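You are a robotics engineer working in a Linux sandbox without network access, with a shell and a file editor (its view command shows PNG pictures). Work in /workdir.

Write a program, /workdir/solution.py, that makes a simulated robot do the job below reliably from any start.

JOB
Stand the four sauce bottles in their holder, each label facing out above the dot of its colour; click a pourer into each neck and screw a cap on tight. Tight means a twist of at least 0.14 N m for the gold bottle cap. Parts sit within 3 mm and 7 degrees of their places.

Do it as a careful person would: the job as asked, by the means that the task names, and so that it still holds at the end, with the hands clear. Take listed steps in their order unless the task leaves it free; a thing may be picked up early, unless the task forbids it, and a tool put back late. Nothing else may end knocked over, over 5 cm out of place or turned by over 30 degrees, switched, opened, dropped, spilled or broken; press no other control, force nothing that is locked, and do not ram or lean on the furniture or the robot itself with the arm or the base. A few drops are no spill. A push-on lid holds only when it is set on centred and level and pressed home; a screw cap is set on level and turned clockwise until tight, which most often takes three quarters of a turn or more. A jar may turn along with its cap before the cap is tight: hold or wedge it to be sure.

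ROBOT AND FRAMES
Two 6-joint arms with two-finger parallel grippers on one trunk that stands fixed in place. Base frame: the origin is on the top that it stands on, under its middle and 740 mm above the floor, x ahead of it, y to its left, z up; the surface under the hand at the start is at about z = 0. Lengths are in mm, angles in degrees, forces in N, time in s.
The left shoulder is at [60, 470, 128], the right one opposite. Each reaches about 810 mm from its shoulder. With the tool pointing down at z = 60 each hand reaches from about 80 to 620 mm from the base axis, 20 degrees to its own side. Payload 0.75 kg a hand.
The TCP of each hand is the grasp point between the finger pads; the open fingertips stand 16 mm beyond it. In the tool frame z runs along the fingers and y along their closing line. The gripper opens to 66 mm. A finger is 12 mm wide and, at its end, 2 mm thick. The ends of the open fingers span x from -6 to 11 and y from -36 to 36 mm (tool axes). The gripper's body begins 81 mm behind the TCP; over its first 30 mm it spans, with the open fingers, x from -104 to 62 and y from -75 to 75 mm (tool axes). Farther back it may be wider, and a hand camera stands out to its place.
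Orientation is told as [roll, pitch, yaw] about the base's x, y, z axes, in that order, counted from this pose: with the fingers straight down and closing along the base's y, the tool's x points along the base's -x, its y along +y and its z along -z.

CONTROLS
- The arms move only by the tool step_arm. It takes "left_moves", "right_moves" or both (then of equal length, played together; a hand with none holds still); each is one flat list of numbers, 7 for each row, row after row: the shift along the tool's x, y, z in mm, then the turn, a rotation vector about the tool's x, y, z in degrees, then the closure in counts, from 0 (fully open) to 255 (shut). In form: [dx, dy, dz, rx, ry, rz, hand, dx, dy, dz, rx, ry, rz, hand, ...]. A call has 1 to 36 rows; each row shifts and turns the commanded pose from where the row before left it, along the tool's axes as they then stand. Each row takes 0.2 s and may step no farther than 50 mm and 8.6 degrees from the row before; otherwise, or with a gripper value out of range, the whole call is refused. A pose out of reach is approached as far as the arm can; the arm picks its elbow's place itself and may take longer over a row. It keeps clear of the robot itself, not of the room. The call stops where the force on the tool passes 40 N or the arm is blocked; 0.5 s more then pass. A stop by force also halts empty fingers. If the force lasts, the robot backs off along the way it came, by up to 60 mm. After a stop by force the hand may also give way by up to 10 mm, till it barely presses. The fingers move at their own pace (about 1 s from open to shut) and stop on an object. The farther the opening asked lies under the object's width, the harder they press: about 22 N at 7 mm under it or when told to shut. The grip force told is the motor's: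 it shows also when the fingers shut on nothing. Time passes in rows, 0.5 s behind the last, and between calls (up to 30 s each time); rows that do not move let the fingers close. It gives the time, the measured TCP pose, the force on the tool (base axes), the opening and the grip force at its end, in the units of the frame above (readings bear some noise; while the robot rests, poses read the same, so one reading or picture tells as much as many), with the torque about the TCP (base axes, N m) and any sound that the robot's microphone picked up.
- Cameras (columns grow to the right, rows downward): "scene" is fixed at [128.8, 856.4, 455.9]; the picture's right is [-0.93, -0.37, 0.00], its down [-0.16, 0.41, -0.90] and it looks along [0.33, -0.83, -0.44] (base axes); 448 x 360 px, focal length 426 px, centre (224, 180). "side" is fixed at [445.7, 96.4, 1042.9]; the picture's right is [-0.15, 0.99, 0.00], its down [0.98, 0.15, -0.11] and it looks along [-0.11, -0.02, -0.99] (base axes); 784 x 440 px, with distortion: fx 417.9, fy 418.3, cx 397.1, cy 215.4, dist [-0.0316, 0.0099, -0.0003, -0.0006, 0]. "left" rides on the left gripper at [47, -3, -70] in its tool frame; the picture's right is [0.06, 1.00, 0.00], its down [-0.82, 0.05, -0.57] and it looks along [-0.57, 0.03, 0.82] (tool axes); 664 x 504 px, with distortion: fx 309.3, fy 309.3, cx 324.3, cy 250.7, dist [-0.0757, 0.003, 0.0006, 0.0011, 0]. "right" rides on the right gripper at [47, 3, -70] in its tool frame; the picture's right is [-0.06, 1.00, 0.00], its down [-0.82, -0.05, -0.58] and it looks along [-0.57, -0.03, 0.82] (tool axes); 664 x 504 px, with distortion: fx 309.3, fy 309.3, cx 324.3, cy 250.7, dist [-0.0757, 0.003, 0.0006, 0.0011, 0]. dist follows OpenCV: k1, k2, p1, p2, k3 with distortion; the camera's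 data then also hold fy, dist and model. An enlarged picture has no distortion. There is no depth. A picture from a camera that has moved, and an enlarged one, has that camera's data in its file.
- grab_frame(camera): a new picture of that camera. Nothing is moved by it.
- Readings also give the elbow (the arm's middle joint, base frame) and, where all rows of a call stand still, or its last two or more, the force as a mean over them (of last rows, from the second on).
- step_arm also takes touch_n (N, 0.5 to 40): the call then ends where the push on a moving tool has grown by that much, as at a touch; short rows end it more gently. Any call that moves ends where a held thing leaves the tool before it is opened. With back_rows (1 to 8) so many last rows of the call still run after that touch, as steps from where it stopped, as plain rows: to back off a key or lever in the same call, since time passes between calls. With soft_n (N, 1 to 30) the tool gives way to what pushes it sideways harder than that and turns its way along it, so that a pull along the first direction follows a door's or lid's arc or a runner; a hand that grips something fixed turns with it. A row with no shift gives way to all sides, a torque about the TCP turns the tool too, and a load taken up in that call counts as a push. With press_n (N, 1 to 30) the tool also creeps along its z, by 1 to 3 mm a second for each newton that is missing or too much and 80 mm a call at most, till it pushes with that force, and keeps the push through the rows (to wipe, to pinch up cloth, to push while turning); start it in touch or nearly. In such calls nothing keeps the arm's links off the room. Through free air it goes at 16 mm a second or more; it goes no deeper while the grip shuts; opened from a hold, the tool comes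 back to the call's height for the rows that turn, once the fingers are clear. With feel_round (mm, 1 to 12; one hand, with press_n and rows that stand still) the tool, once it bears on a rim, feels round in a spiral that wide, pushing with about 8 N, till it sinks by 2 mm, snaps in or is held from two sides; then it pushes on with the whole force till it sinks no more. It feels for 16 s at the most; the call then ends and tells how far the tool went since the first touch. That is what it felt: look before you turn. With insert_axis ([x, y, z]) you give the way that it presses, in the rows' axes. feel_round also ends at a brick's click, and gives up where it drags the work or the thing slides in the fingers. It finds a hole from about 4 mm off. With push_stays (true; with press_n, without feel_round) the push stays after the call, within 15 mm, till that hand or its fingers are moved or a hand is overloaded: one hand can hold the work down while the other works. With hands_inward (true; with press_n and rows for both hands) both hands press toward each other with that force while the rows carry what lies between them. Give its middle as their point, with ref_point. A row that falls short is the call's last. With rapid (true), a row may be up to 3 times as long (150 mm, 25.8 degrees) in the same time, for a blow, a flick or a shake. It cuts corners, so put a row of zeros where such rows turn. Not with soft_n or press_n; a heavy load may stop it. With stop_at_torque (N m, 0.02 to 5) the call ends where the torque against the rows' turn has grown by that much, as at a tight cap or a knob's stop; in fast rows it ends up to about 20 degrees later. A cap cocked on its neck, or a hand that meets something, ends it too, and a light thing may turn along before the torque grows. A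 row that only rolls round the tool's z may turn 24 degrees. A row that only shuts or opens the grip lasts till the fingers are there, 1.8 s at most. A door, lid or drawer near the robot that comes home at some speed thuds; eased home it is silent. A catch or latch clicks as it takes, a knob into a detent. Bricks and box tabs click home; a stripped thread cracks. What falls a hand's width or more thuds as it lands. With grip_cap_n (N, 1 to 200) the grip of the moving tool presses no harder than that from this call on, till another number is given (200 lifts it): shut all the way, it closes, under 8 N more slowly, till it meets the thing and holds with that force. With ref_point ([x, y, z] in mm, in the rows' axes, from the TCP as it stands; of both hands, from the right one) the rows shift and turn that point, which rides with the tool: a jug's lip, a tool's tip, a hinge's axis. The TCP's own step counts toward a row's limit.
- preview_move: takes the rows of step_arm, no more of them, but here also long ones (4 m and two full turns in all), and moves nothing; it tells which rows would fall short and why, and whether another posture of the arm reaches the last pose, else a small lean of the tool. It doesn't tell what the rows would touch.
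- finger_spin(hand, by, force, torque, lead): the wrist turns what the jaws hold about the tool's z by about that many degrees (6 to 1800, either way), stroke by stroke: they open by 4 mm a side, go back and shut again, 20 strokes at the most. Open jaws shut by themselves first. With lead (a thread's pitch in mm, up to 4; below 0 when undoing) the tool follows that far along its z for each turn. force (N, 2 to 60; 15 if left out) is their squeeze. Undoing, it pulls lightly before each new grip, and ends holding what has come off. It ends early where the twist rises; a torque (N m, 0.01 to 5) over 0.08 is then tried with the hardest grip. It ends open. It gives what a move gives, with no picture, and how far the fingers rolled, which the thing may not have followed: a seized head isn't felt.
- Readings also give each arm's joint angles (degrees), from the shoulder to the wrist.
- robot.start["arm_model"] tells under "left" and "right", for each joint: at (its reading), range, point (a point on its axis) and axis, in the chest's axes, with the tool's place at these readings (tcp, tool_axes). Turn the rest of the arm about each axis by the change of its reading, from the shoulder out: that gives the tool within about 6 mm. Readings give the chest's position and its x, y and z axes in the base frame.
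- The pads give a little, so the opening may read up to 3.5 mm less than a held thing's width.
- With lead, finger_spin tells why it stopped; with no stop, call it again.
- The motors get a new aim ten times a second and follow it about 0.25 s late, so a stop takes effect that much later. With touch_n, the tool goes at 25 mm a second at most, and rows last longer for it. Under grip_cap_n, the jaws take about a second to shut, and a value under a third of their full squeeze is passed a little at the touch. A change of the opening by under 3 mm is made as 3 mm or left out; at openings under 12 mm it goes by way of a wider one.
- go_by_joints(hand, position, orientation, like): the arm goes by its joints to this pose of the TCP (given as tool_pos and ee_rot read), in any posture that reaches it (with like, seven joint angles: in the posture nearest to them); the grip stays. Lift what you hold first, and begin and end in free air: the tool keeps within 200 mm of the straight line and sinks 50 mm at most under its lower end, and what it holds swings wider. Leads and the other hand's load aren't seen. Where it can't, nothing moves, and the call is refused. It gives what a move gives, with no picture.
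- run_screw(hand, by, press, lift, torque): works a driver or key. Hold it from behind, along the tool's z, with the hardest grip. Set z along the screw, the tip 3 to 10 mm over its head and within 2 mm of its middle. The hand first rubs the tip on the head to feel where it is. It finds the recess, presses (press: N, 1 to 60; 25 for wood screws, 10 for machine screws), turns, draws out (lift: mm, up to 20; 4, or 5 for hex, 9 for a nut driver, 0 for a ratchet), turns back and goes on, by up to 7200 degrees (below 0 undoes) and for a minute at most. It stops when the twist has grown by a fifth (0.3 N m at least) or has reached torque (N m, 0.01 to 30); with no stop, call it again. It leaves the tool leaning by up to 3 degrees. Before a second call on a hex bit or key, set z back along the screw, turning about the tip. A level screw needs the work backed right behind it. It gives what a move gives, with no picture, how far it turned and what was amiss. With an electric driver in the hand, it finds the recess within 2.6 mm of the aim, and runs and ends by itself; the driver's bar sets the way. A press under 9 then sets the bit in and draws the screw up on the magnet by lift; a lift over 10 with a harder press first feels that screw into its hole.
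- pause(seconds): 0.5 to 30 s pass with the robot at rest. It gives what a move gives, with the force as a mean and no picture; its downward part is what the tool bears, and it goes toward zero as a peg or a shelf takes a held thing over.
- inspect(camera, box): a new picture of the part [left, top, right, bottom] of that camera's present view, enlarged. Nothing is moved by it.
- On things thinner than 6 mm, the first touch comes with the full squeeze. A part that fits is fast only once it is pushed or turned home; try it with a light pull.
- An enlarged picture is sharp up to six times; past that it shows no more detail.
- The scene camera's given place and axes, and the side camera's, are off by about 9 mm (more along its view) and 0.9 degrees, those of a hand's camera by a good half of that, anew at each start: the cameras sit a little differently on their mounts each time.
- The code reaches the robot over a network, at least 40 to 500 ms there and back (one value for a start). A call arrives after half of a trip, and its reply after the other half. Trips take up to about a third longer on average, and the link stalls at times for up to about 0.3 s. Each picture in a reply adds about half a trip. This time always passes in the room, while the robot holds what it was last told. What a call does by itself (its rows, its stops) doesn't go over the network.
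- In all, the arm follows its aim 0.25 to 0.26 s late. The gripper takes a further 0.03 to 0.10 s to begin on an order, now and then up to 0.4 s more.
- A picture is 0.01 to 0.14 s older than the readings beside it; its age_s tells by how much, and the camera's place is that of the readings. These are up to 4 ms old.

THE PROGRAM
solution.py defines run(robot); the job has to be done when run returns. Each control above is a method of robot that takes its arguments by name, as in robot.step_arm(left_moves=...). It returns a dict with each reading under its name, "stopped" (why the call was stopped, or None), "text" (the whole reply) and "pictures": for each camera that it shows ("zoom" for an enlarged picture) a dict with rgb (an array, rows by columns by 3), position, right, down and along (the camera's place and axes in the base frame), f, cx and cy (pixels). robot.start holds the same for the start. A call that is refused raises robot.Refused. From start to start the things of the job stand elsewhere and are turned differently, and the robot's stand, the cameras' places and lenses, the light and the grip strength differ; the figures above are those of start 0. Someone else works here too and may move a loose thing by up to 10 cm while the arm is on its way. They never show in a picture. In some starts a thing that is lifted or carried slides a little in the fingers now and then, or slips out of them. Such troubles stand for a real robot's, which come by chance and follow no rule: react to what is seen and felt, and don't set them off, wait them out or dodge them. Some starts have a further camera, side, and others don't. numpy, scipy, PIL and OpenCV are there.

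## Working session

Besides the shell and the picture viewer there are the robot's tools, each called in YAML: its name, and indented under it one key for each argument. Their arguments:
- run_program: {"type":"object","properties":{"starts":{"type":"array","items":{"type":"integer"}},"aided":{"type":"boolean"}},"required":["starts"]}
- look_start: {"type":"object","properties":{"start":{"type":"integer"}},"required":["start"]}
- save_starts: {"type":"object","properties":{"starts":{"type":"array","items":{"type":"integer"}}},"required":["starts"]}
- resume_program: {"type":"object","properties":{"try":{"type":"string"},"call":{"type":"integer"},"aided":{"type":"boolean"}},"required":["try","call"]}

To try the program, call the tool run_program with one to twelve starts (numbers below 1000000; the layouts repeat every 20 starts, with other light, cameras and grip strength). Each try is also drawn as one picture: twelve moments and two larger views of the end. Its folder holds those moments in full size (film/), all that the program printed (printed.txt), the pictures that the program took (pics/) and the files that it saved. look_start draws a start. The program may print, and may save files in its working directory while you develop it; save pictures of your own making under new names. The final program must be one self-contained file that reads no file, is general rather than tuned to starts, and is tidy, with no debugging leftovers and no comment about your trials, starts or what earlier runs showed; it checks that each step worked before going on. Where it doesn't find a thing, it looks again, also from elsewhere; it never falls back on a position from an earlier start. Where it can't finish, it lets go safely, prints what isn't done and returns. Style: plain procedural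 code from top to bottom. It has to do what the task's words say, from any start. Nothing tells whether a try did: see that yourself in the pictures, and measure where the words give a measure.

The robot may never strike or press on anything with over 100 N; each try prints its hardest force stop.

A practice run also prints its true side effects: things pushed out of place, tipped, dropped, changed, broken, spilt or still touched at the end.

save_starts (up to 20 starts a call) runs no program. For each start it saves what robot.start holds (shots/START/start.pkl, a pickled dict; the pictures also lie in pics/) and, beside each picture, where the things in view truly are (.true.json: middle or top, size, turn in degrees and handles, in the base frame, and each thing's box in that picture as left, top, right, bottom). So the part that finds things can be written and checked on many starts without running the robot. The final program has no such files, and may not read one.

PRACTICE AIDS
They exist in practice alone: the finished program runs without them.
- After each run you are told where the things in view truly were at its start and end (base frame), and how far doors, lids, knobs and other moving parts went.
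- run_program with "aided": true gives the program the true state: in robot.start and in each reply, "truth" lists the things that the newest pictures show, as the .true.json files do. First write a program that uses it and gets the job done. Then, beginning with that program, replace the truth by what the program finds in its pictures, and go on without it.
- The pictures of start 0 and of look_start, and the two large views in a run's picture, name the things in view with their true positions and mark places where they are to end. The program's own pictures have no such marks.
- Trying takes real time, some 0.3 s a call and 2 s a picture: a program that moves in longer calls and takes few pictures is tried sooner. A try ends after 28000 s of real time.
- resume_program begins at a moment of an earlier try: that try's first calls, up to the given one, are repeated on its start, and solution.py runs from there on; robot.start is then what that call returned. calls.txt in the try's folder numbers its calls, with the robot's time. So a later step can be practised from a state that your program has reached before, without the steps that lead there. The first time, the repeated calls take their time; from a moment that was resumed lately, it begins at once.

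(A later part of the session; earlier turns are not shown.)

run_program:
  starts: [220,221,223,225,226,228,229,230,231,233,236,237]
  aided: true

```text
start 220: the program ran to its end; ended at 1497 s after 668 calls; force stops 0; side effects: none; picture: runs/034_start220/film.png
truly, at the start (base frame, mm): oak bottle holder middle [279.0, 167.0, 16.0], turned 5.0 degrees; chocolate sauce bottle middle [382.0, 40.0, 52.0], turned -35.0 degrees; raspberry sauce bottle middle [415.0, 331.0, 52.0], turned 150.0 degrees; lemon sauce bottle middle [423.0, -207.0, 52.0], turned -32.0 degrees; blueberry sauce bottle middle [668.0, 256.0, 52.0], turned -114.0 degrees; white pourer middle [203.0, 404.0, 12.0], turned -167.0 degrees; white pourer middle [549.0, 384.0, 12.0], turned 173.0 degrees; white pourer middle [486.0, 223.0, 12.0], turned 14.0 degrees; white pourer middle [332.0, 301.0, 12.0], turned -139.0 degrees; gold bottle cap middle [474.0, 54.0, 16.0], turned 38.0 degrees; gold bottle cap middle [381.0, -50.0, 16.0], turned 118.0 degrees; gold bottle cap middle [279.0, -246.0, 16.0], turned -43.0 degrees; gold bottle cap middle [311.0, -62.0, 16.0], turned -65.0 degrees; bottling leaflet middle [650.0, -5.0, 133.0], turned -93.0 degrees
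truly, at the end (base frame, mm): oak bottle holder middle [279.0, 167.0, 16.0], turned 5.0 degrees; chocolate sauce bottle middle [169.0, 157.0, 62.0], turned 3.0 degrees; raspberry sauce bottle middle [242.0, 164.0, 62.0], turned 2.0 degrees; lemon sauce bottle middle [316.0, 171.0, 62.0], turned 4.0 degrees; blueberry sauce bottle middle [668.0, 256.0, 52.0], turned -114.0 degrees; white pourer middle [242.0, 164.0, 117.0], turned -40.0 degrees; white pourer middle [316.0, 171.0, 117.0], turned -61.0 degrees; white pourer middle [486.0, 223.0, 12.0], turned 14.0 degrees; white pourer middle [169.0, 157.0, 117.0], turned -24.0 degrees; gold bottle cap middle [169.0, 157.0, 116.0], turned 166.0 degrees; gold bottle cap middle [316.0, 171.0, 116.0], turned -75.0 degrees; gold bottle cap middle [279.0, -246.0, 16.0], turned -43.0 degrees; gold bottle cap middle [242.0, 164.0, 116.0], turned 108.0 degrees
Not done: the bottle at the blue dot, the pourer at the blue dot, the cap at the blue dot - troubles: there is no room for the hand at a bottle; no way was found to fetch a bottle; a bottle has been turned; no way was found to fetch a bottle; no bottle was found; no bottle was found; no bottle was found; no bottle was found
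troubles: ['there is no room for the hand at a bottle', 'no way was found to fetch a bottle', 'a bottle has been turned', 'no way was found to fetch a bottle', 'no bottle was found', 'no bottle was found', 'no bottle was found', 'no bottle was found']

start 221: the program ran to its end; ended at 1401 s after 716 calls; force stops 0; side effects: none; picture: runs/034_start221/film.png
truly, at the start (base frame, mm): oak bottle holder middle [424.0, 87.0, 16.0], turned 119.0 degrees; chocolate sauce bottle middle [202.0, 48.0, 52.0], turned -87.0 degrees; raspberry sauce bottle middle [300.0, 453.0, 52.0], turned 93.0 degrees; lemon sauce bottle middle [390.0, -310.0, 52.0], turned 21.0 degrees; blueberry sauce bottle middle [419.0, 349.0, 52.0], turned 111.0 degrees; white pourer middle [285.0, 70.0, 12.0], turned -4.0 degrees; white pourer middle [199.0, 103.0, 12.0], turned -73.0 degrees; white pourer middle [176.0, 161.0, 12.0], turned -136.0 degrees; white pourer middle [272.0, 391.0, 12.0], turned -173.0 degrees; gold bottle cap middle [191.0, -130.0, 16.0], turned -29.0 degrees; gold bottle cap middle [337.0, -133.0, 16.0], turned 164.0 degrees; gold bottle cap middle [430.0, -167.0, 16.0], turned 126.0 degrees; gold bottle cap middle [186.0, -234.0, 16.0], turned -17.0 degrees; bottling leaflet middle [645.0, 121.0, 133.0], turned -90.0 degrees
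truly, at the end (base frame, mm): oak bottle holder middle [404.0, 74.0, 16.0], turned 111.0 degrees; chocolate sauce bottle middle [443.0, -29.0, 62.0], turned 110.0 degrees; raspberry sauce bottle middle [417.0, 39.0, 62.0], turned 109.0 degrees; lemon sauce bottle middle [390.0, 109.0, 62.0], turned 110.0 degrees; blueberry sauce bottle middle [364.0, 178.0, 62.0], turned 108.0 degrees; white pourer middle [443.0, -29.0, 117.0], turned 101.0 degrees; white pourer middle [364.0, 178.0, 117.0], turned 155.0 degrees; white pourer middle [390.0, 109.0, 117.0], turned 75.0 degrees; white pourer middle [417.0, 39.0, 117.0], turned -21.0 degrees; gold bottle cap middle [417.0, 39.0, 116.0], turned 177.0 degrees; gold bottle cap middle [390.0, 109.0, 116.0], turned 46.0 degrees; gold bottle cap middle [364.0, 178.0, 116.0], turned -2.0 degrees; gold bottle cap middle [443.0, -29.0, 116.0], turned 152.0 degrees
Done: four bottles stand in the holder, with pourers clicked in and caps tight.
troubles: ['a bottle is not where it was', 'a bottle is not where it was', 'a bottle is not where it was']

start 223: the program ran to its end; ended at 1316 s after 564 calls; force stops 0; side effects: none; picture: runs/034_start223/film.png
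truly, at the start (base frame, mm): oak bottle holder middle [266.0, -60.0, 16.0], turned 91.0 degrees; chocolate sauce bottle middle [409.0, -2.0, 52.0], turned -138.0 degrees; raspberry sauce bottle middle [379.0, 154.0, 52.0], turned 72.0 degrees; lemon sauce bottle middle [411.0, -266.0, 52.0], turned -98.0 degrees; blueberry sauce bottle middle [439.0, 297.0, 52.0], turned 12.0 degrees; white pourer middle [287.0, 300.0, 12.0], turned -70.0 degrees; white pourer middle [157.0, 85.0, 12.0], turned -51.0 degrees; white pourer middle [542.0, 238.0, 12.0], turned 168.0 degrees; white pourer middle [397.0, 68.0, 12.0], turned -7.0 degrees; gold bottle cap middle [475.0, -351.0, 16.0], turned 147.0 degrees; gold bottle cap middle [313.0, -276.0, 16.0], turned -110.0 degrees; gold bottle cap middle [391.0, -110.0, 16.0], turned -74.0 degrees; gold bottle cap middle [386.0, -366.0, 16.0], turned -39.0 degrees
truly, at the end (base frame, mm): oak bottle holder middle [266.0, -60.0, 16.0], turned 91.0 degrees; chocolate sauce bottle middle [267.0, -171.0, 62.0], turned 88.0 degrees; raspberry sauce bottle middle [266.0, -97.0, 62.0], turned 89.0 degrees; lemon sauce bottle middle [265.0, -23.0, 62.0], turned 90.0 degrees; blueberry sauce bottle middle [265.0, 51.0, 62.0], turned 90.0 degrees; white pourer middle [265.0, 51.0, 117.0], turned 57.0 degrees; white pourer middle [267.0, -171.0, 117.0], turned 142.0 degrees; white pourer middle [265.0, -23.0, 117.0], turned -46.0 degrees; white pourer middle [266.0, -97.0, 117.0], turned -153.0 degrees; gold bottle cap middle [265.0, -23.0, 116.0], turned -9.0 degrees; gold bottle cap middle [267.0, -171.0, 116.0], turned 38.0 degrees; gold bottle cap middle [265.0, 51.0, 116.0], turned -96.0 degrees; gold bottle cap middle [266.0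, -97.0, 116.0], turned 162.0 degrees
Done: four bottles stand in the holder, with pourers clicked in and caps tight.
troubles: ['a pourer is not where it was']

start 225: the program ran to its end; ended at 1228 s after 570 calls; force stops 0; side effects: none; picture: runs/034_start225/film.png
truly, at the start (base frame, mm): oak bottle holder middle [334.0, 142.0, 16.0], turned -91.0 degrees; chocolate sauce bottle middle [343.0, -153.0, 52.0], turned 172.0 degrees; raspberry sauce bottle middle [110.0, 264.0, 52.0], turned 37.0 degrees; lemon sauce bottle middle [417.0, 41.0, 52.0], turned -27.0 degrees; blueberry sauce bottle middle [426.0, 427.0, 52.0], turned -140.0 degrees; white pourer middle [418.0, 167.0, 12.0], turned -126.0 degrees; white pourer middle [243.0, 188.0, 12.0], turned 129.0 degrees; white pourer middle [143.0, 178.0, 12.0], turned -36.0 degrees; white pourer middle [261.0, 320.0, 12.0], turned -156.0 degrees; gold bottle cap middle [365.0, -318.0, 16.0], turned 179.0 degrees; gold bottle cap middle [476.0, -173.0, 16.0], turned -14.0 degrees; gold bottle cap middle [264.0, -176.0, 16.0], turned -48.0 degrees; gold bottle cap middle [233.0, -19.0, 16.0], turned -124.0 degrees; bottling leaflet middle [615.0, 119.0, 133.0], turned -91.0 degrees
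truly, at the end (base frame, mm): oak bottle holder middle [334.0, 142.0, 16.0], turned -91.0 degrees; chocolate sauce bottle middle [336.0, 253.0, 62.0], turned -93.0 degrees; raspberry sauce bottle middle [335.0, 179.0, 62.0], turned -93.0 degrees; lemon sauce bottle middle [334.0, 105.0, 62.0], turned -93.0 degrees; blueberry sauce bottle middle [333.0, 31.0, 62.0], turned -93.0 degrees; white pourer middle [333.0, 31.0, 117.0], turned 28.0 degrees; white pourer middle [334.0, 105.0, 117.0], turned 26.0 degrees; white pourer middle [335.0, 179.0, 117.0], turned 125.0 degrees; white pourer middle [336.0, 253.0, 117.0], turned -38.0 degrees; gold bottle cap middle [333.0, 31.0, 116.0], turned -29.0 degrees; gold bottle cap middle [334.0, 105.0, 116.0], turned -57.0 degrees; gold bottle cap middle [335.0, 179.0, 116.0], turned -132.0 degrees; gold bottle cap middle [336.0, 253.0, 116.0], turned -73.0 degrees
Done: four bottles stand in the holder, with pourers clicked in and caps tight.
troubles: ['there is no room for the hand at a bottle', 'the left arm was stopped: stopped in row 8 (left hand): the held thing left the tool; the commanded pose is now the measured one']

start 226: the program ran to its end; ended at 1145 s after 513 calls; force stops 0; side effects: none; picture: runs/034_start226/film.png
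truly, at the start (base frame, mm): oak bottle holder middle [245.0, -190.0, 16.0], turned 3.0 degrees; chocolate sauce bottle middle [467.0, -282.0, 52.0], turned -11.0 degrees; raspberry sauce bottle middle [306.0, 96.0, 52.0], turned 28.0 degrees; lemon sauce bottle middle [259.0, -308.0, 52.0], turned -24.0 degrees; blueberry sauce bottle middle [391.0, 245.0, 52.0], turned -150.0 degrees; white pourer middle [139.0, 205.0, 12.0], turned -20.0 degrees; white pourer middle [303.0, 406.0, 12.0], turned -76.0 degrees; white pourer middle [175.0, 139.0, 12.0], turned 3.0 degrees; white pourer middle [537.0, 345.0, 12.0], turned -80.0 degrees; gold bottle cap middle [233.0, 48.0, 16.0], turned -17.0 degrees; gold bottle cap middle [341.0, -70.0, 16.0], turned 93.0 degrees; gold bottle cap middle [202.0, -50.0, 16.0], turned 94.0 degrees; gold bottle cap middle [410.0, -17.0, 16.0], turned -41.0 degrees; bottling leaflet middle [584.0, 14.0, 133.0], turned -96.0 degrees
truly, at the end (base frame, mm): oak bottle holder middle [265.0, -191.0, 16.0], turned 9.0 degrees; chocolate sauce bottle middle [156.0, -208.0, 62.0], turned 7.0 degrees; raspberry sauce bottle middle [229.0, -197.0, 62.0], turned 7.0 degrees; lemon sauce bottle middle [302.0, -185.0, 62.0], turned 7.0 degrees; blueberry sauce bottle middle [375.0, -173.0, 62.0], turned 7.0 degrees; white pourer middle [229.0, -197.0, 117.0], turned 109.0 degrees; white pourer middle [302.0, -185.0, 117.0], turned 27.0 degrees; white pourer middle [156.0, -208.0, 117.0], turned -174.0 degrees; white pourer middle [375.0, -173.0, 117.0], turned 4.0 degrees; gold bottle cap middle [375.0, -173.0, 116.0], turned 110.0 degrees; gold bottle cap middle [156.0, -208.0, 116.0], turned -115.0 degrees; gold bottle cap middle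 [229.0, -197.0, 116.0], turned -125.0 degrees; gold bottle cap middle [302.0, -185.0, 116.0], turned 106.0 degrees
Done: four bottles stand in the holder, with pourers clicked in and caps tight.
troubles: []

start 228: the program ran to its end; ended at 1150 s after 511 calls; force stops 0; side effects: none; picture: runs/034_start228/film.png
truly, at the start (base frame, mm): oak bottle holder middle [375.0, -82.0, 16.0], turned 90.0 degrees; chocolate sauce bottle middle [413.0, -309.0, 52.0], turned -3.0 degrees; raspberry sauce bottle middle [148.0, 73.0, 52.0], turned 56.0 degrees; lemon sauce bottle middle [185.0, -105.0, 52.0], turned 172.0 degrees; blueberry sauce bottle middle [350.0, 128.0, 52.0], turned 47.0 degrees; white pourer middle [127.0, 247.0, 12.0], turned -169.0 degrees; white pourer middle [488.0, 246.0, 12.0], turned 84.0 degrees; white pourer middle [458.0, -81.0, 12.0], turned -165.0 degrees; white pourer middle [203.0, 212.0, 12.0], turned 52.0 degrees; gold bottle cap middle [266.0, -74.0, 16.0], turned 15.0 degrees; gold bottle cap middle [214.0, -224.0, 16.0], turned 16.0 degrees; gold bottle cap middle [485.0, -452.0, 16.0], turned -80.0 degrees; gold bottle cap middle [268.0, -267.0, 16.0], turned 3.0 degrees; bottling leaflet middle [604.0, -120.0, 133.0], turned -92.0 degrees
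truly, at the end (base frame, mm): oak bottle holder middle [375.0, -82.0, 16.0], turned 90.0 degrees; chocolate sauce bottle middle [375.0, -193.0, 62.0], turned 89.0 degrees; raspberry sauce bottle middle [375.0, -120.0, 62.0], turned 88.0 degrees; lemon sauce bottle middle [375.0, -45.0, 62.0], turned 89.0 degrees; blueberry sauce bottle middle [375.0, 28.0, 62.0], turned 88.0 degrees; white pourer middle [375.0, -120.0, 117.0], turned 73.0 degrees; white pourer middle [375.0, -45.0, 117.0], turned 168.0 degrees; white pourer middle [375.0, -193.0, 117.0], turned -113.0 degrees; white pourer middle [375.0, 28.0, 117.0], turned -150.0 degrees; gold bottle cap middle [375.0, 28.0, 116.0], turned -94.0 degrees; gold bottle cap middle [375.0, -120.0, 116.0], turned 163.0 degrees; gold bottle cap middle [375.0, -45.0, 116.0], turned 135.0 degrees; gold bottle cap middle [375.0, -193.0, 116.0], turned -140.0 degrees
Done: four bottles stand in the holder, with pourers clicked in and caps tight.
troubles: ['a pourer is not where it was']

start 229: the program ran to its end; ended at 1418 s after 601 calls; force stops 0; side effects: none; picture: runs/034_start229/film.png
truly, at the start (base frame, mm): oak bottle holder middle [363.0, 92.0, 16.0], turned -178.0 degrees; chocolate sauce bottle middle [464.0, -81.0, 52.0], turned -111.0 degrees; raspberry sauce bottle middle [307.0, 229.0, 52.0], turned -2.0 degrees; lemon sauce bottle middle [327.0, -41.0, 52.0], turned -138.0 degrees; blueberry sauce bottle middle [578.0, 361.0, 52.0], turned 180.0 degrees; white pourer middle [439.0, 320.0, 12.0], turned 42.0 degrees; white pourer middle [247.0, 365.0, 12.0], turned 27.0 degrees; white pourer middle [459.0, 188.0, 12.0], turned -54.0 degrees; white pourer middle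 [473.0, 384.0, 12.0], turned -5.0 degrees; gold bottle cap middle [448.0, -278.0, 16.0], turned -41.0 degrees; gold bottle cap middle [497.0, -150.0, 16.0], turned 88.0 degrees; gold bottle cap middle [321.0, -271.0, 16.0], turned -73.0 degrees; gold bottle cap middle [355.0, -122.0, 16.0], turned 46.0 degrees; bottling leaflet middle [652.0, 69.0, 133.0], turned -91.0 degrees
truly, at the end (base frame, mm): oak bottle holder middle [348.0, 107.0, 16.0], turned -169.0 degrees; chocolate sauce bottle middle [458.0, 128.0, 62.0], turned -172.0 degrees; raspberry sauce bottle middle [385.0, 114.0, 62.0], turned -172.0 degrees; lemon sauce bottle middle [312.0, 101.0, 62.0], turned -171.0 degrees; blueberry sauce bottle middle [239.0, 87.0, 62.0], turned -173.0 degrees; white pourer middle [385.0, 114.0, 117.0], turned 170.0 degrees; white pourer middle [458.0, 128.0, 117.0], turned 175.0 degrees; white pourer middle [239.0, 87.0, 117.0], turned 116.0 degrees; white pourer middle [312.0, 101.0, 117.0], turned 118.0 degrees; gold bottle cap middle [239.0, 87.0, 116.0], turned -126.0 degrees; gold bottle cap middle [385.0, 114.0, 116.0], turned 67.0 degrees; gold bottle cap middle [312.0, 101.0, 116.0], turned 110.0 degrees; gold bottle cap middle [458.0, 128.0, 116.0], turned -45.0 degrees
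Done: four bottles stand in the holder, with pourers clicked in and caps tight.
troubles: ['a cap is not where it was']

start 230: the program ran to its end; ended at 1148 s after 502 calls; force stops 0; side effects: none; picture: runs/034_start230/film.png
truly, at the start (base frame, mm): oak bottle holder middle [251.0, 210.0, 16.0], turned 166.0 degrees; chocolate sauce bottle middle [407.0, -104.0, 52.0], turned 89.0 degrees; raspberry sauce bottle middle [510.0, 151.0, 52.0], turned 31.0 degrees; lemon sauce bottle middle [161.0, 80.0, 52.0], turned 2.0 degrees; blueberry sauce bottle middle [270.0, 434.0, 52.0], turned -41.0 degrees; white pourer middle [486.0, 303.0, 12.0], turned -139.0 degrees; white pourer middle [286.0, -90.0, 12.0], turned 166.0 degrees; white pourer middle [474.0, 356.0, 12.0], turned -5.0 degrees; white pourer middle [336.0, 416.0, 12.0], turned -91.0 degrees; gold bottle cap middle [523.0, -4.0, 16.0], turned -49.0 degrees; gold bottle cap middle [350.0, -331.0, 16.0], turned 103.0 degrees; gold bottle cap middle [485.0, 69.0, 16.0], turned 38.0 degrees; gold bottle cap middle [314.0, -256.0, 16.0], turned -110.0 degrees; bottling leaflet middle [666.0, 7.0, 133.0], turned -90.0 degrees
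truly, at the end (base frame, mm): oak bottle holder middle [251.0, 210.0, 16.0], turned 166.0 degrees; chocolate sauce bottle middle [359.0, 183.0, 62.0], turned 164.0 degrees; raspberry sauce bottle middle [287.0, 201.0, 62.0], turned 165.0 degrees; lemon sauce bottle middle [215.0, 218.0, 62.0], turned 164.0 degrees; blueberry sauce bottle middle [144.0, 236.0, 62.0], turned 164.0 degrees; white pourer middle [215.0, 218.0, 117.0], turned -28.0 degrees; white pourer middle [144.0, 236.0, 117.0], turned -44.0 degrees; white pourer middle [287.0, 201.0, 117.0], turned 148.0 degrees; white pourer middle [359.0, 183.0, 117.0], turned 40.0 degrees; gold bottle cap middle [287.0, 201.0, 116.0], turned 150.0 degrees; gold bottle cap middle [144.0, 236.0, 116.0], turned -76.0 degrees; gold bottle cap middle [359.0, 183.0, 116.0], turned -175.0 degrees; gold bottle cap middle [215.0, 218.0, 116.0], turned 112.0 degrees
Done: four bottles stand in the holder, with pourers clicked in and caps tight.
troubles: []

start 231: the program ran to its end; ended at 1430 s after 642 calls; force stops 0; side effects: none; picture: runs/034_start231/film.png
truly, at the start (base frame, mm): oak bottle holder middle [294.0, -69.0, 16.0], turned 170.0 degrees; chocolate sauce bottle middle [335.0, -446.0, 52.0], turned 150.0 degrees; raspberry sauce bottle middle [388.0, 160.0, 52.0], turned 156.0 degrees; lemon sauce bottle middle [440.0, -225.0, 52.0], turned -129.0 degrees; blueberry sauce bottle middle [402.0, 247.0, 52.0], turned 32.0 degrees; white pourer middle [450.0, 183.0, 12.0], turned -87.0 degrees; white pourer middle [612.0, 249.0, 12.0], turned 4.0 degrees; white pourer middle [162.0, 340.0, 12.0], turned 73.0 degrees; white pourer middle [284.0, 159.0, 12.0], turned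 148.0 degrees; gold bottle cap middle [144.0, -248.0, 16.0], turned -26.0 degrees; gold bottle cap middle [267.0, -299.0, 16.0], turned 154.0 degrees; gold bottle cap middle [326.0, -168.0, 16.0], turned 171.0 degrees; gold bottle cap middle [248.0, -235.0, 16.0], turned 23.0 degrees; bottling leaflet middle [594.0, -49.0, 133.0], turned -86.0 degrees
truly, at the end (base frame, mm): oak bottle holder middle [293.0, -70.0, 16.0], turned 170.0 degrees; chocolate sauce bottle middle [403.0, -90.0, 62.0], turned 167.0 degrees; raspberry sauce bottle middle [330.0, -77.0, 62.0], turned 167.0 degrees; lemon sauce bottle middle [257.0, -64.0, 62.0], turned 168.0 degrees; blueberry sauce bottle middle [184.0, -50.0, 62.0], turned 168.0 degrees; white pourer middle [330.0, -77.0, 117.0], turned -68.0 degrees; white pourer middle [184.0, -50.0, 117.0], turned 100.0 degrees; white pourer middle [257.0, -64.0, 117.0], turned -2.0 degrees; white pourer middle [403.0, -90.0, 117.0], turned 25.0 degrees; gold bottle cap middle [403.0, -90.0, 116.0], turned 105.0 degrees; gold bottle cap middle [330.0, -77.0, 116.0], turned -68.0 degrees; gold bottle cap middle [184.0, -50.0, 116.0], turned 89.0 degrees; gold bottle cap middle [257.0, -64.0, 116.0], turned -159.0 degrees
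Done: four bottles stand in the holder, with pourers clicked in and caps tight.
troubles: ["a place is out of the right arm's reach", 'a pourer is not where it was']

start 233: the program ran to its end; ended at 1048 s after 504 calls; force stops 0; side effects: none; picture: runs/034_start233/film.png
truly, at the start (base frame, mm): oak bottle holder middle [273.0, 7.0, 16.0], turned 19.0 degrees; chocolate sauce bottle middle [542.0, -233.0, 52.0], turned 23.0 degrees; raspberry sauce bottle middle [425.0, 401.0, 52.0], turned 46.0 degrees; lemon sauce bottle middle [302.0, -131.0, 52.0], turned -92.0 degrees; blueberry sauce bottle middle [337.0, 219.0, 52.0], turned 26.0 degrees; white pourer middle [471.0, 204.0, 12.0], turned -178.0 degrees; white pourer middle [359.0, 339.0, 12.0], turned 67.0 degrees; white pourer middle [186.0, 404.0, 12.0], turned -9.0 degrees; white pourer middle [496.0, 480.0, 12.0], turned 79.0 degrees; gold bottle cap middle [455.0, -295.0, 16.0], turned 48.0 degrees; gold bottle cap middle [305.0, -213.0, 16.0], turned -49.0 degrees; gold bottle cap middle [389.0, -275.0, 16.0], turned 130.0 degrees; gold bottle cap middle [493.0, -161.0, 16.0], turned 11.0 degrees; bottling leaflet middle [618.0, 153.0, 133.0], turned -90.0 degrees
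truly, at the end (base frame, mm): oak bottle holder middle [288.0, 8.0, 16.0], turned 31.0 degrees; chocolate sauce bottle middle [193.0, -50.0, 62.0], turned 30.0 degrees; raspberry sauce bottle middle [256.0, -11.0, 62.0], turned 30.0 degrees; lemon sauce bottle middle [320.0, 27.0, 62.0], turned 29.0 degrees; blueberry sauce bottle middle [382.0, 66.0, 62.0], turned 29.0 degrees; white pourer middle [193.0, -50.0, 117.0], turned -71.0 degrees; white pourer middle [256.0, -11.0, 117.0], turned -172.0 degrees; white pourer middle [382.0, 66.0, 117.0], turned 122.0 degrees; white pourer middle [320.0, 27.0, 117.0], turned 172.0 degrees; gold bottle cap middle [382.0, 66.0, 116.0], turned 138.0 degrees; gold bottle cap middle [193.0, -50.0, 116.0], turned 132.0 degrees; gold bottle cap middle [256.0, -11.0, 116.0], turned -24.0 degrees; gold bottle cap middle [320.0, 27.0, 116.0], turned 16.0 degrees
Done: four bottles stand in the holder, with pourers clicked in and caps tight.
troubles: []

start 236: the program ran to its end; ended at 1155 s after 550 calls; force stops 0; side effects: none; picture: runs/034_start236/film.png
truly, at the start (base frame, mm): oak bottle holder middle [222.0, -17.0, 16.0], turned -4.0 degrees; chocolate sauce bottle middle [441.0, -401.0, 52.0], turned -54.0 degrees; raspberry sauce bottle middle [259.0, 97.0, 52.0], turned -77.0 degrees; lemon sauce bottle middle [168.0, -303.0, 52.0], turned 66.0 degrees; blueberry sauce bottle middle [97.0, 257.0, 52.0], turned 26.0 degrees; white pourer middle [228.0, 170.0, 12.0], turned -41.0 degrees; white pourer middle [375.0, 254.0, 12.0], turned 107.0 degrees; white pourer middle [300.0, 249.0, 12.0], turned 162.0 degrees; white pourer middle [132.0, 126.0, 12.0], turned -75.0 degrees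; gold bottle cap middle [316.0, -295.0, 16.0], turned -141.0 degrees; gold bottle cap middle [211.0, -207.0, 16.0], turned 93.0 degrees; gold bottle cap middle [353.0, -382.0, 16.0], turned 31.0 degrees; gold bottle cap middle [126.0, -171.0, 16.0], turned -134.0 degrees; bottling leaflet middle [537.0, -8.0, 133.0], turned -88.0 degrees
truly, at the end (base frame, mm): oak bottle holder middle [237.0, -6.0, 16.0], turned -11.0 degrees; chocolate sauce bottle middle [129.0, 15.0, 62.0], turned -11.0 degrees; raspberry sauce bottle middle [202.0, 1.0, 62.0], turned -12.0 degrees; lemon sauce bottle middle [274.0, -14.0, 62.0], turned -10.0 degrees; blueberry sauce bottle middle [347.0, -27.0, 62.0], turned -13.0 degrees; white pourer middle [202.0, 1.0, 117.0], turned 135.0 degrees; white pourer middle [347.0, -27.0, 117.0], turned 25.0 degrees; white pourer middle [129.0, 15.0, 117.0], turned -43.0 degrees; white pourer middle [274.0, -14.0, 117.0], turned -72.0 degrees; gold bottle cap middle [274.0, -14.0, 116.0], turned 72.0 degrees; gold bottle cap middle [347.0, -27.0, 116.0], turned -94.0 degrees; gold bottle cap middle [202.0, 1.0, 116.0], turned -92.0 degrees; gold bottle cap middle [129.0, 15.0, 116.0], turned -24.0 degrees
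Done: four bottles stand in the holder, with pourers clicked in and caps tight.
troubles: []

start 237: the program ran to its end; ended at 1302 s after 624 calls; force stops 0; side effects: none; picture: runs/034_start237/film.png
truly, at the start (base frame, mm): oak bottle holder middle [389.0, 32.0, 16.0], turned 146.0 degrees; chocolate sauce bottle middle [576.0, -173.0, 52.0], turned -112.0 degrees; raspberry sauce bottle middle [438.0, 367.0, 52.0], turned -59.0 degrees; lemon sauce bottle middle [383.0, -149.0, 52.0], turned -20.0 degrees; blueberry sauce bottle middle [525.0, 420.0, 52.0], turned 109.0 degrees; white pourer middle [212.0, 368.0, 12.0], turned -2.0 degrees; white pourer middle [250.0, 187.0, 12.0], turned 69.0 degrees; white pourer middle [438.0, 188.0, 12.0], turned 11.0 degrees; white pourer middle [266.0, 314.0, 12.0], turned -148.0 degrees; gold bottle cap middle [481.0, -132.0, 16.0], turned -155.0 degrees; gold bottle cap middle [523.0, -263.0, 16.0], turned -70.0 degrees; gold bottle cap middle [469.0, -206.0, 16.0], turned -98.0 degrees; gold bottle cap middle [161.0, -70.0, 16.0], turned -161.0 degrees; raspberry jam jar middle [370.0, -880.0, 20.0], turned -103.0 degrees; bottling leaflet middle [658.0, 118.0, 133.0], turned -91.0 degrees; pink mailer left inner wall middle [245.0, -1006.0, 2.0], turned to 0.0 degrees (shut 90.0, open 0.0)
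truly, at the end (base frame, mm): oak bottle holder middle [378.0, 22.0, 16.0], turned 140.0 degrees; chocolate sauce bottle middle [463.0, -50.0, 62.0], turned 138.0 degrees; raspberry sauce bottle middle [406.0, -2.0, 62.0], turned 138.0 degrees; lemon sauce bottle middle [350.0, 46.0, 62.0], turned 140.0 degrees; blueberry sauce bottle middle [293.0, 93.0, 62.0], turned 140.0 degrees; white pourer middle [350.0, 46.0, 117.0], turned 136.0 degrees; white pourer middle [463.0, -50.0, 117.0], turned 13.0 degrees; white pourer middle [406.0, -2.0, 117.0], turned -81.0 degrees; white pourer middle [293.0, 93.0, 117.0], turned -13.0 degrees; gold bottle cap middle [293.0, 93.0, 116.0], turned 28.0 degrees; gold bottle cap middle [406.0, -2.0, 116.0], turned -63.0 degrees; gold bottle cap middle [463.0, -50.0, 116.0], turned 68.0 degrees; gold bottle cap middle [350.0, 46.0, 116.0], turned -25.0 degrees
truly, parts that move: pink mailer left inner wall turns from 90 (shut) to 0 (open) degrees: 0 at the start, 0 to 0 on the way, 0 at the end
Done: four bottles stand in the holder, with pourers clicked in and caps tight.
troubles: []
```

```bash
cd /workdir; cat runs/034_start220/say.txt | cut -c1-220 | head -120; cat /tmp/m0.txt /tmp/m1.txt | sort -n | grep -E "Not|\{|\(.*\[" | cut -c1-200; wc -l /tmp/m0.txt /tmp/m1.txt; ps aux | grep mock | head
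```

```text
45 survey [274.01 167.04   0.  ] 5.18 shift [-4.99  0.04  0.  ]
45 stock h(274,167) l(549,-1) w(974,0) w(0,918) w(0,-827) b(416,-209) b(409,330) b(376,40) p(326,300) p(198,403) b(664,254) p(543,382) p(480,222) c(469,53) c(377,-51) c(307,-63) c(276,-246)
45 dots 5.18 [0 1 2 3]
45 == done [0 0 0 0] clock 84.30
45 == done [0 0 0 0] clock 84.30
50 label [ 417.74 -207.3    -0.  ] [ 0.62 -1.2   0.    0.  ] [ 0.31 -1.6 ] err [-0.3 -0.3 -0. ] tilt 0 dyaw 0
53 label [409.9 327.1   0. ] [ 0.5 -0.6  0.   0. ] [1.23 0.17] err [-0.1 -3.9  0. ] tilt 0 dyaw 0
58 label [377.27  41.18  -0.  ] [ 0.6 -0.5 -0.6 -0.6] [ 0.5  -0.15] err [ 0.3  1.1 -0. ] tilt 0 dyaw 1
61 label [665.05 256.62   0.  ] [ 0.6  -0.37  0.    0.  ] [-0.27  0.74] err [2.  0.6 0. ] tilt 0 dyaw -3
61 PICK bottle left [409.9 327.1   0. ] lean 0 cost 3
63   locate bottle [409.03 329.92   0.  ] 0.94 err [-1.  -1.1  0. ] tilt 0 dyaw -1
65   locate bottle [409.16 330.03   1.12] 0.98 err [-0.9 -1.   1.1] tilt 0 dyaw -1
66   trim [ 0.24 -0.09 -0.26] 0
67   closed 42.60 32.50
70   in hand [ 1.78 -0.37 64.44] lean 0.9 0.92 w 42.60 at [232.13 239.14 145.96] err [-2.9  0.1 -0. ] tilt 1 dyaw -2
70   locate holder [273.09 166.17  -1.53] [116 0.45] err [-0.9 -0.9 -1.5] tilt 0 dyaw 0
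74   in hand [ 1.67 -0.37 64.42] lean 0.5 0.95 w 42.60 at [236.01 163.9   42.37] err [-2.  -0.1  0.4] tilt 1 dyaw -1
75   trim [-0.27 -0.58  0.72] 1
77   in hand [ 1.6  -0.02 64.26] lean 0.3 0.97 w 42.60 at [236.56 163.2    9.79] err [-1.5 -0.8 -0.2] tilt 1 dyaw -1
77   let go at [236.56 163.2    9.79] None
81   locate bottle [235.59 162.72   8.47] 0.98 err [-1.4 -0.3 -1.5] tilt 0 dyaw -1
83 label [235.05 163.66   8.47] [ 0.85 -0.6   0.    0.  ] [1.2  0.25] err [-2.   0.6 -1.5] tilt 0 dyaw -1
83 == done [0 1 0 0] clock 171.50
83 PICK bottle left [377.27  41.18  -0.  ] lean 0 cost 4
85   locate bottle [376.95  39.71  -0.  ] 0.95 err [-0.1 -0.3 -0. ] tilt 0 dyaw -0
87   locate bottle [376.96  39.72   0.15] 0.98 err [-0.1 -0.3  0.2] tilt 0 dyaw -2
88   trim [-0.35  0.02 -1.8 ] 0
89   closed 42.60 32.60
92   in hand [ 2.57 -0.4  65.22] lean 1.0 0.95 w 42.60 at [156.61 231.01 143.31] err [-1.4 -0.   0.3] tilt 1 dyaw -1
92   locate holder [273.95 167.23  -0.66] [76 0.29] err [-0.1  0.2 -0.7] tilt 0 dyaw 0
96   in hand [ 2.48 -0.41 65.22] lean 0.4 0.95 w 42.60 at [164.17 157.8   44.69] err [ 0.2 -1.2 -0.3] tilt 0 dyaw -1
97   trim [ 0.93 -0.36 -0.37] 1
99   in hand [ 2.39 -0.39 65.21] lean 0.2 0.99 w 42.60 at [163.88 156.69   9.18] err [-0.1 -0.3 -0.8] tilt 1 dyaw -1
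99   let go at [163.88 156.69   9.18] None
103   locate bottle [162.72 157.12   9.34] 0.97 err [-1.3 -0.9 -0.7] tilt 0 dyaw -1
106 label [163.98 153.34   9.34] [0.85 0.   0.   0.  ] [ 0.6  -0.15] err [-0.  -4.7 -0.7] tilt 0 dyaw -1
106 == done [1 1 0 0] clock 217.90
106 PICK bottle left [665.05 256.62   0.  ] lean 42 cost 10
109   locate bottle [668.84 252.18   0.  ] 0.53 err [ 5.8 -3.9  0. ] tilt 0 dyaw 2
109 TROUBLE there is no room for the hand at a bottle 0.53 [45 0.51]
109 == done [1 1 0 0] clock 226.10
110 PICK bottle right [ 417.74 -207.3    -0.  ] lean 0 cost 2
113   locate bottle [ 418.22 -206.11   -0.  ] 0.83 err [ 0.2  0.9 -0. ] tilt 0 dyaw -1
115   locate bottle [ 418.04 -205.91   -0.24] 0.83 err [ 0.   1.1 -0.2] tilt 0 dyaw -1
116   trim [-0.63  0.23  0.05] 0
117   closed 42.60 32.90
117 SET DOWN [225. -10.   0.]
120   in hand [ 3.04 -0.02 65.62] lean 0.5 0.96 w 42.60 at [223.1  -11.99  31.99] err [ 1.1 -1.   1. ] tilt 1 dyaw 0
122   let go at [225.59 -11.08   0.26] [2.20 2.40 9.30]
125 == done [1 1 0 0] clock 259.90
125 PICK bottle left [225.59 -11.08   0.  ] lean 0 cost 5
128   locate bottle [224.23 -10.65  -0.  ] 0.97 err [-0.8 -0.7 -0. ] tilt 0 dyaw -1
130   locate bottle [224.48 -10.76  -0.77] 0.99 err [-0.5 -0.8 -0.8] tilt 0 dyaw -1
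131   trim [-0.47  0.07 -0.67] 0
132   closed 42.60 32.90
135   in hand [ 3.05 -0.2  66.05] lean 0.4 0.63 w 42.60 at [318.11  95.79 148.16] err [-0.9 -0.2  0.2] tilt 1 dyaw -1
135   locate holder [274.09 167.7   -1.21] [97 0.38] err [ 0.1  0.7 -1.2] tilt 0 dyaw 0
139   in hand [ 2.9  -0.2  66.05] lean 0.6 0.85 w 42.60 at [311.34 171.8   44.46] err [-0.7 -0.2  0.5] tilt 1 dyaw -1
139   trim [-0.4  -0.72 -1.67] 0
141   in hand [ 2.77 -0.19 66.05] lean 0.2 0.91 w 42.60 at [310.9  170.52  10.23] err [-0.1 -0.5  0.2] tilt 1 dyaw -1
141   let go at [310.9  170.52  10.23] None
145   locate bottle [310.54 170.2    8.79] 0.92 err [-0.5 -0.8 -1.2] tilt 0 dyaw -1
147 label [310.11 171.47   8.79] [ 0.66  0.    0.   -0.6 ] [ 0.39 -1.31] err [-0.9  0.4 -1.2] tilt 0 dyaw -1
147 == done [1 1 1 0] clock 301.40
147 TROUBLE no way was found to fetch a bottle 0.97 [79 0.89]
147 == done [1 1 1 0] clock 301.40
172 stock h(274,167) l(549,-1) w(974,0) w(0,918) w(0,-827) b(311,170) b(237,164) b(163,157) p(197,404) p(327,300) b(665,254) p(544,383) p(480,223) c(469,53) c(307,-63) c(377,-52) c(276,-247)
175 label [665.42 255.63   0.  ] [ 0.33 -0.33  0.    0.  ] [-0.33  0.77] err [ 2.4 -0.4  0. ] tilt 0 dyaw -17
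175 PICK bottle left [665.42 255.63   0.  ] lean 42 cost 4
177 TROUBLE a bottle has been turned 0.58 [50 0.56]
177 == done [1 1 1 0] clock 350.30
180 label [665.82 249.71   0.  ] [ 0.6  0.   0.  -0.6] [-0.29  0.74] err [ 2.8 -6.3  0. ] tilt 0 dyaw 1
180 TROUBLE no way was found to fetch a bottle 0.82 [40 0.45]
180 == done [1 1 1 0] clock 355.60
227 stock h(274,167) l(549,-1) w(974,0) w(0,918) w(0,-827) b(311,170) b(237,164) b(164,157) p(198,403) p(481,223) p(326,299) p(544,383) c(470,53) c(376,-51) c(307,-63) c(276,-246)
227 TROUBLE no bottle was found 0.33 None
227 == done [1 1 1 0] clock 452.70
261 EXAMINE bottle [663. 260.   0.] -> None 0.53 err [-0.  4.  0.] tilt 0 dyaw 114
282 stock h(274,167) l(549,-1) w(974,0) w(0,918) w(0,-827) b(311,170) b(237,164) b(163,157) p(326,300) p(480,223) p(197,404) p(545,383) c(470,54) c(377,-51) c(307,-63) c(276,-246)
282 TROUBLE no bottle was found 0.33 None
282 == done [1 1 1 0] clock 581.30
330 stock h(274,167) l(549,-1) w(974,0) w(0,918) w(0,-827) b(311,170) b(237,164) b(164,157) p(327,300) p(198,404) p(481,224) p(544,383) c(470,53) c(377,-51) c(307,-63) c(276,-246)
330 TROUBLE no bottle was found 0.33 None
330 == done [1 1 1 0] clock 694.10
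378 stock h(274,167) l(549,-1) w(974,0) w(0,918) w(0,-827) b(311,170) b(237,164) b(163,157) p(326,300) p(481,223) p(544,383) p(198,404) c(470,53) c(377,-52) c(307,-63) c(276,-247)
378 TROUBLE no bottle was found 0.33 None
378 == done [1 1 1 0] clock 803.60
426 stock h(274,167) l(549,-1) w(974,0) w(0,918) w(0,-827) b(311,170) b(237,164) b(163,157) p(327,300) p(481,223) p(197,404) p(543,383) c(470,52) c(376,-52) c(307,-63) c(276,-246)
426 PICK pourer left [326.75 299.84  -0.  ] lean 0 cost 2
429   locate pourer [326.67 300.38  -0.  ] 1.00 err [-0.3 -0.7 -0. ] tilt 0
431   locate pourer [326.36 300.27   0.15] 1.00 err [-0.7 -0.8  0.1] tilt 0
433   trim [ 0.25 -0.13  0.71] 1
434   closed 12.00 32.80
437   in hand [ 2.22  0.01 28.82] lean 0.1 0.94 w 12.00 at [156.83 180.69 154.95] err [-1.2 -0.3 -1.1] tilt 1
437   locate bottle [162.5  157.47   8.84] 0.95 err [-1.5 -0.6 -1.2] tilt 0 dyaw -1
440   in hand [ 2.58  0.01 28.35] lean 0.1 0.87 w 12.00 at [162.49 158.35 118.07] err [-0.5 -0.7 -0.9] tilt 1
444   trim [ 0.02 -0.02  1.78] 4
445   step {'press_n': 20, 'feel_round': 3} roll -160 foot [162.9  155.76 103.11] tq 0.00 w 12.00 the left tool went since the first touch: [0.0, -1.3, -2.1] | heard: snap | stopped in row 10 (left hand): it sank and bea
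445   let go at [162.9  155.76 103.11] [0.00 -3.80 6.90]
448   locate pourer [162.4  156.51 105.71] 0.99 err [-1.6 -0.5  0.7] tilt 0
448 == done [2 1 1 0] clock 969.90
448 PICK pourer left [197.08 403.85  -0.  ] lean 0 cost 5
451   locate pourer [197.26 403.87  -0.  ] 1.00 err [-0.8 -0.2 -0. ] tilt 0
453   locate pourer [197.51 403.6   -0.55] 1.00 err [-0.5 -0.4 -0.5] tilt 0
454   trim [ 0.53 -0.74  0.19] 0
455   closed 12.00 33.30
458   in hand [ 1.44  0.05 28.94] lean 0.3 0.86 w 12.00 at [224.92 185.13 155.02] err [-1.1  0.1  0. ] tilt 1
458   locate bottle [236.26 163.2    9.18] 0.95 err [-0.8  0.2 -0.8] tilt 0 dyaw -1
461   in hand [ 1.88  0.04 28.39] lean 0.3 0.82 w 12.00 at [235.96 162.5  118.75] err [-1.  -0.5 -0.3] tilt 1
463   trim [-0.61 -0.16  1.21] 2
464   step {'press_n': 20, 'feel_round': 3} roll -160 foot [237.97 160.91 105.41] tq -0.02 w 12.00 the left tool went since the first touch: [-0.2, -0.3, -1.0] | heard: snap | stopped in row 10 (left hand): it sank and b
464   let go at [237.97 160.91 105.41] [-1.30 1.80 0.30]
467   locate pourer [236.5  163.21 104.73] 1.00 err [-1.5 -0.8 -0.3] tilt 0
467 == done [2 2 1 0] clock 1008.70
467 PICK pourer left [543.49 382.85   0.  ] lean 0 cost 2
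470   locate pourer [543.66 383.3    0.  ] 1.00 err [-0.4 -0.7  0. ] tilt 0
472   locate pourer [543.36 383.3    2.15] 1.00 err [-0.6 -0.7  2.2] tilt 0
473   trim [-0.22 -0.07  0.32] 0
474   closed 12.00 33.10
477   in hand [ 1.9  -0.01 28.11] lean 0.4 0.77 w 12.00 at [296.05 187.87 151.69] err [-2.  -0.2  0.7] tilt 1
116 Not  b p p p LOOK {'no way was found to fetch a cap': 2}  53s
  18 /tmp/m0.txt
  18 /tmp/m1.txt
  36 total
agent    12030  0.0  0.0   4320  2660 ?        S    20:41   0:00 grep mock
```

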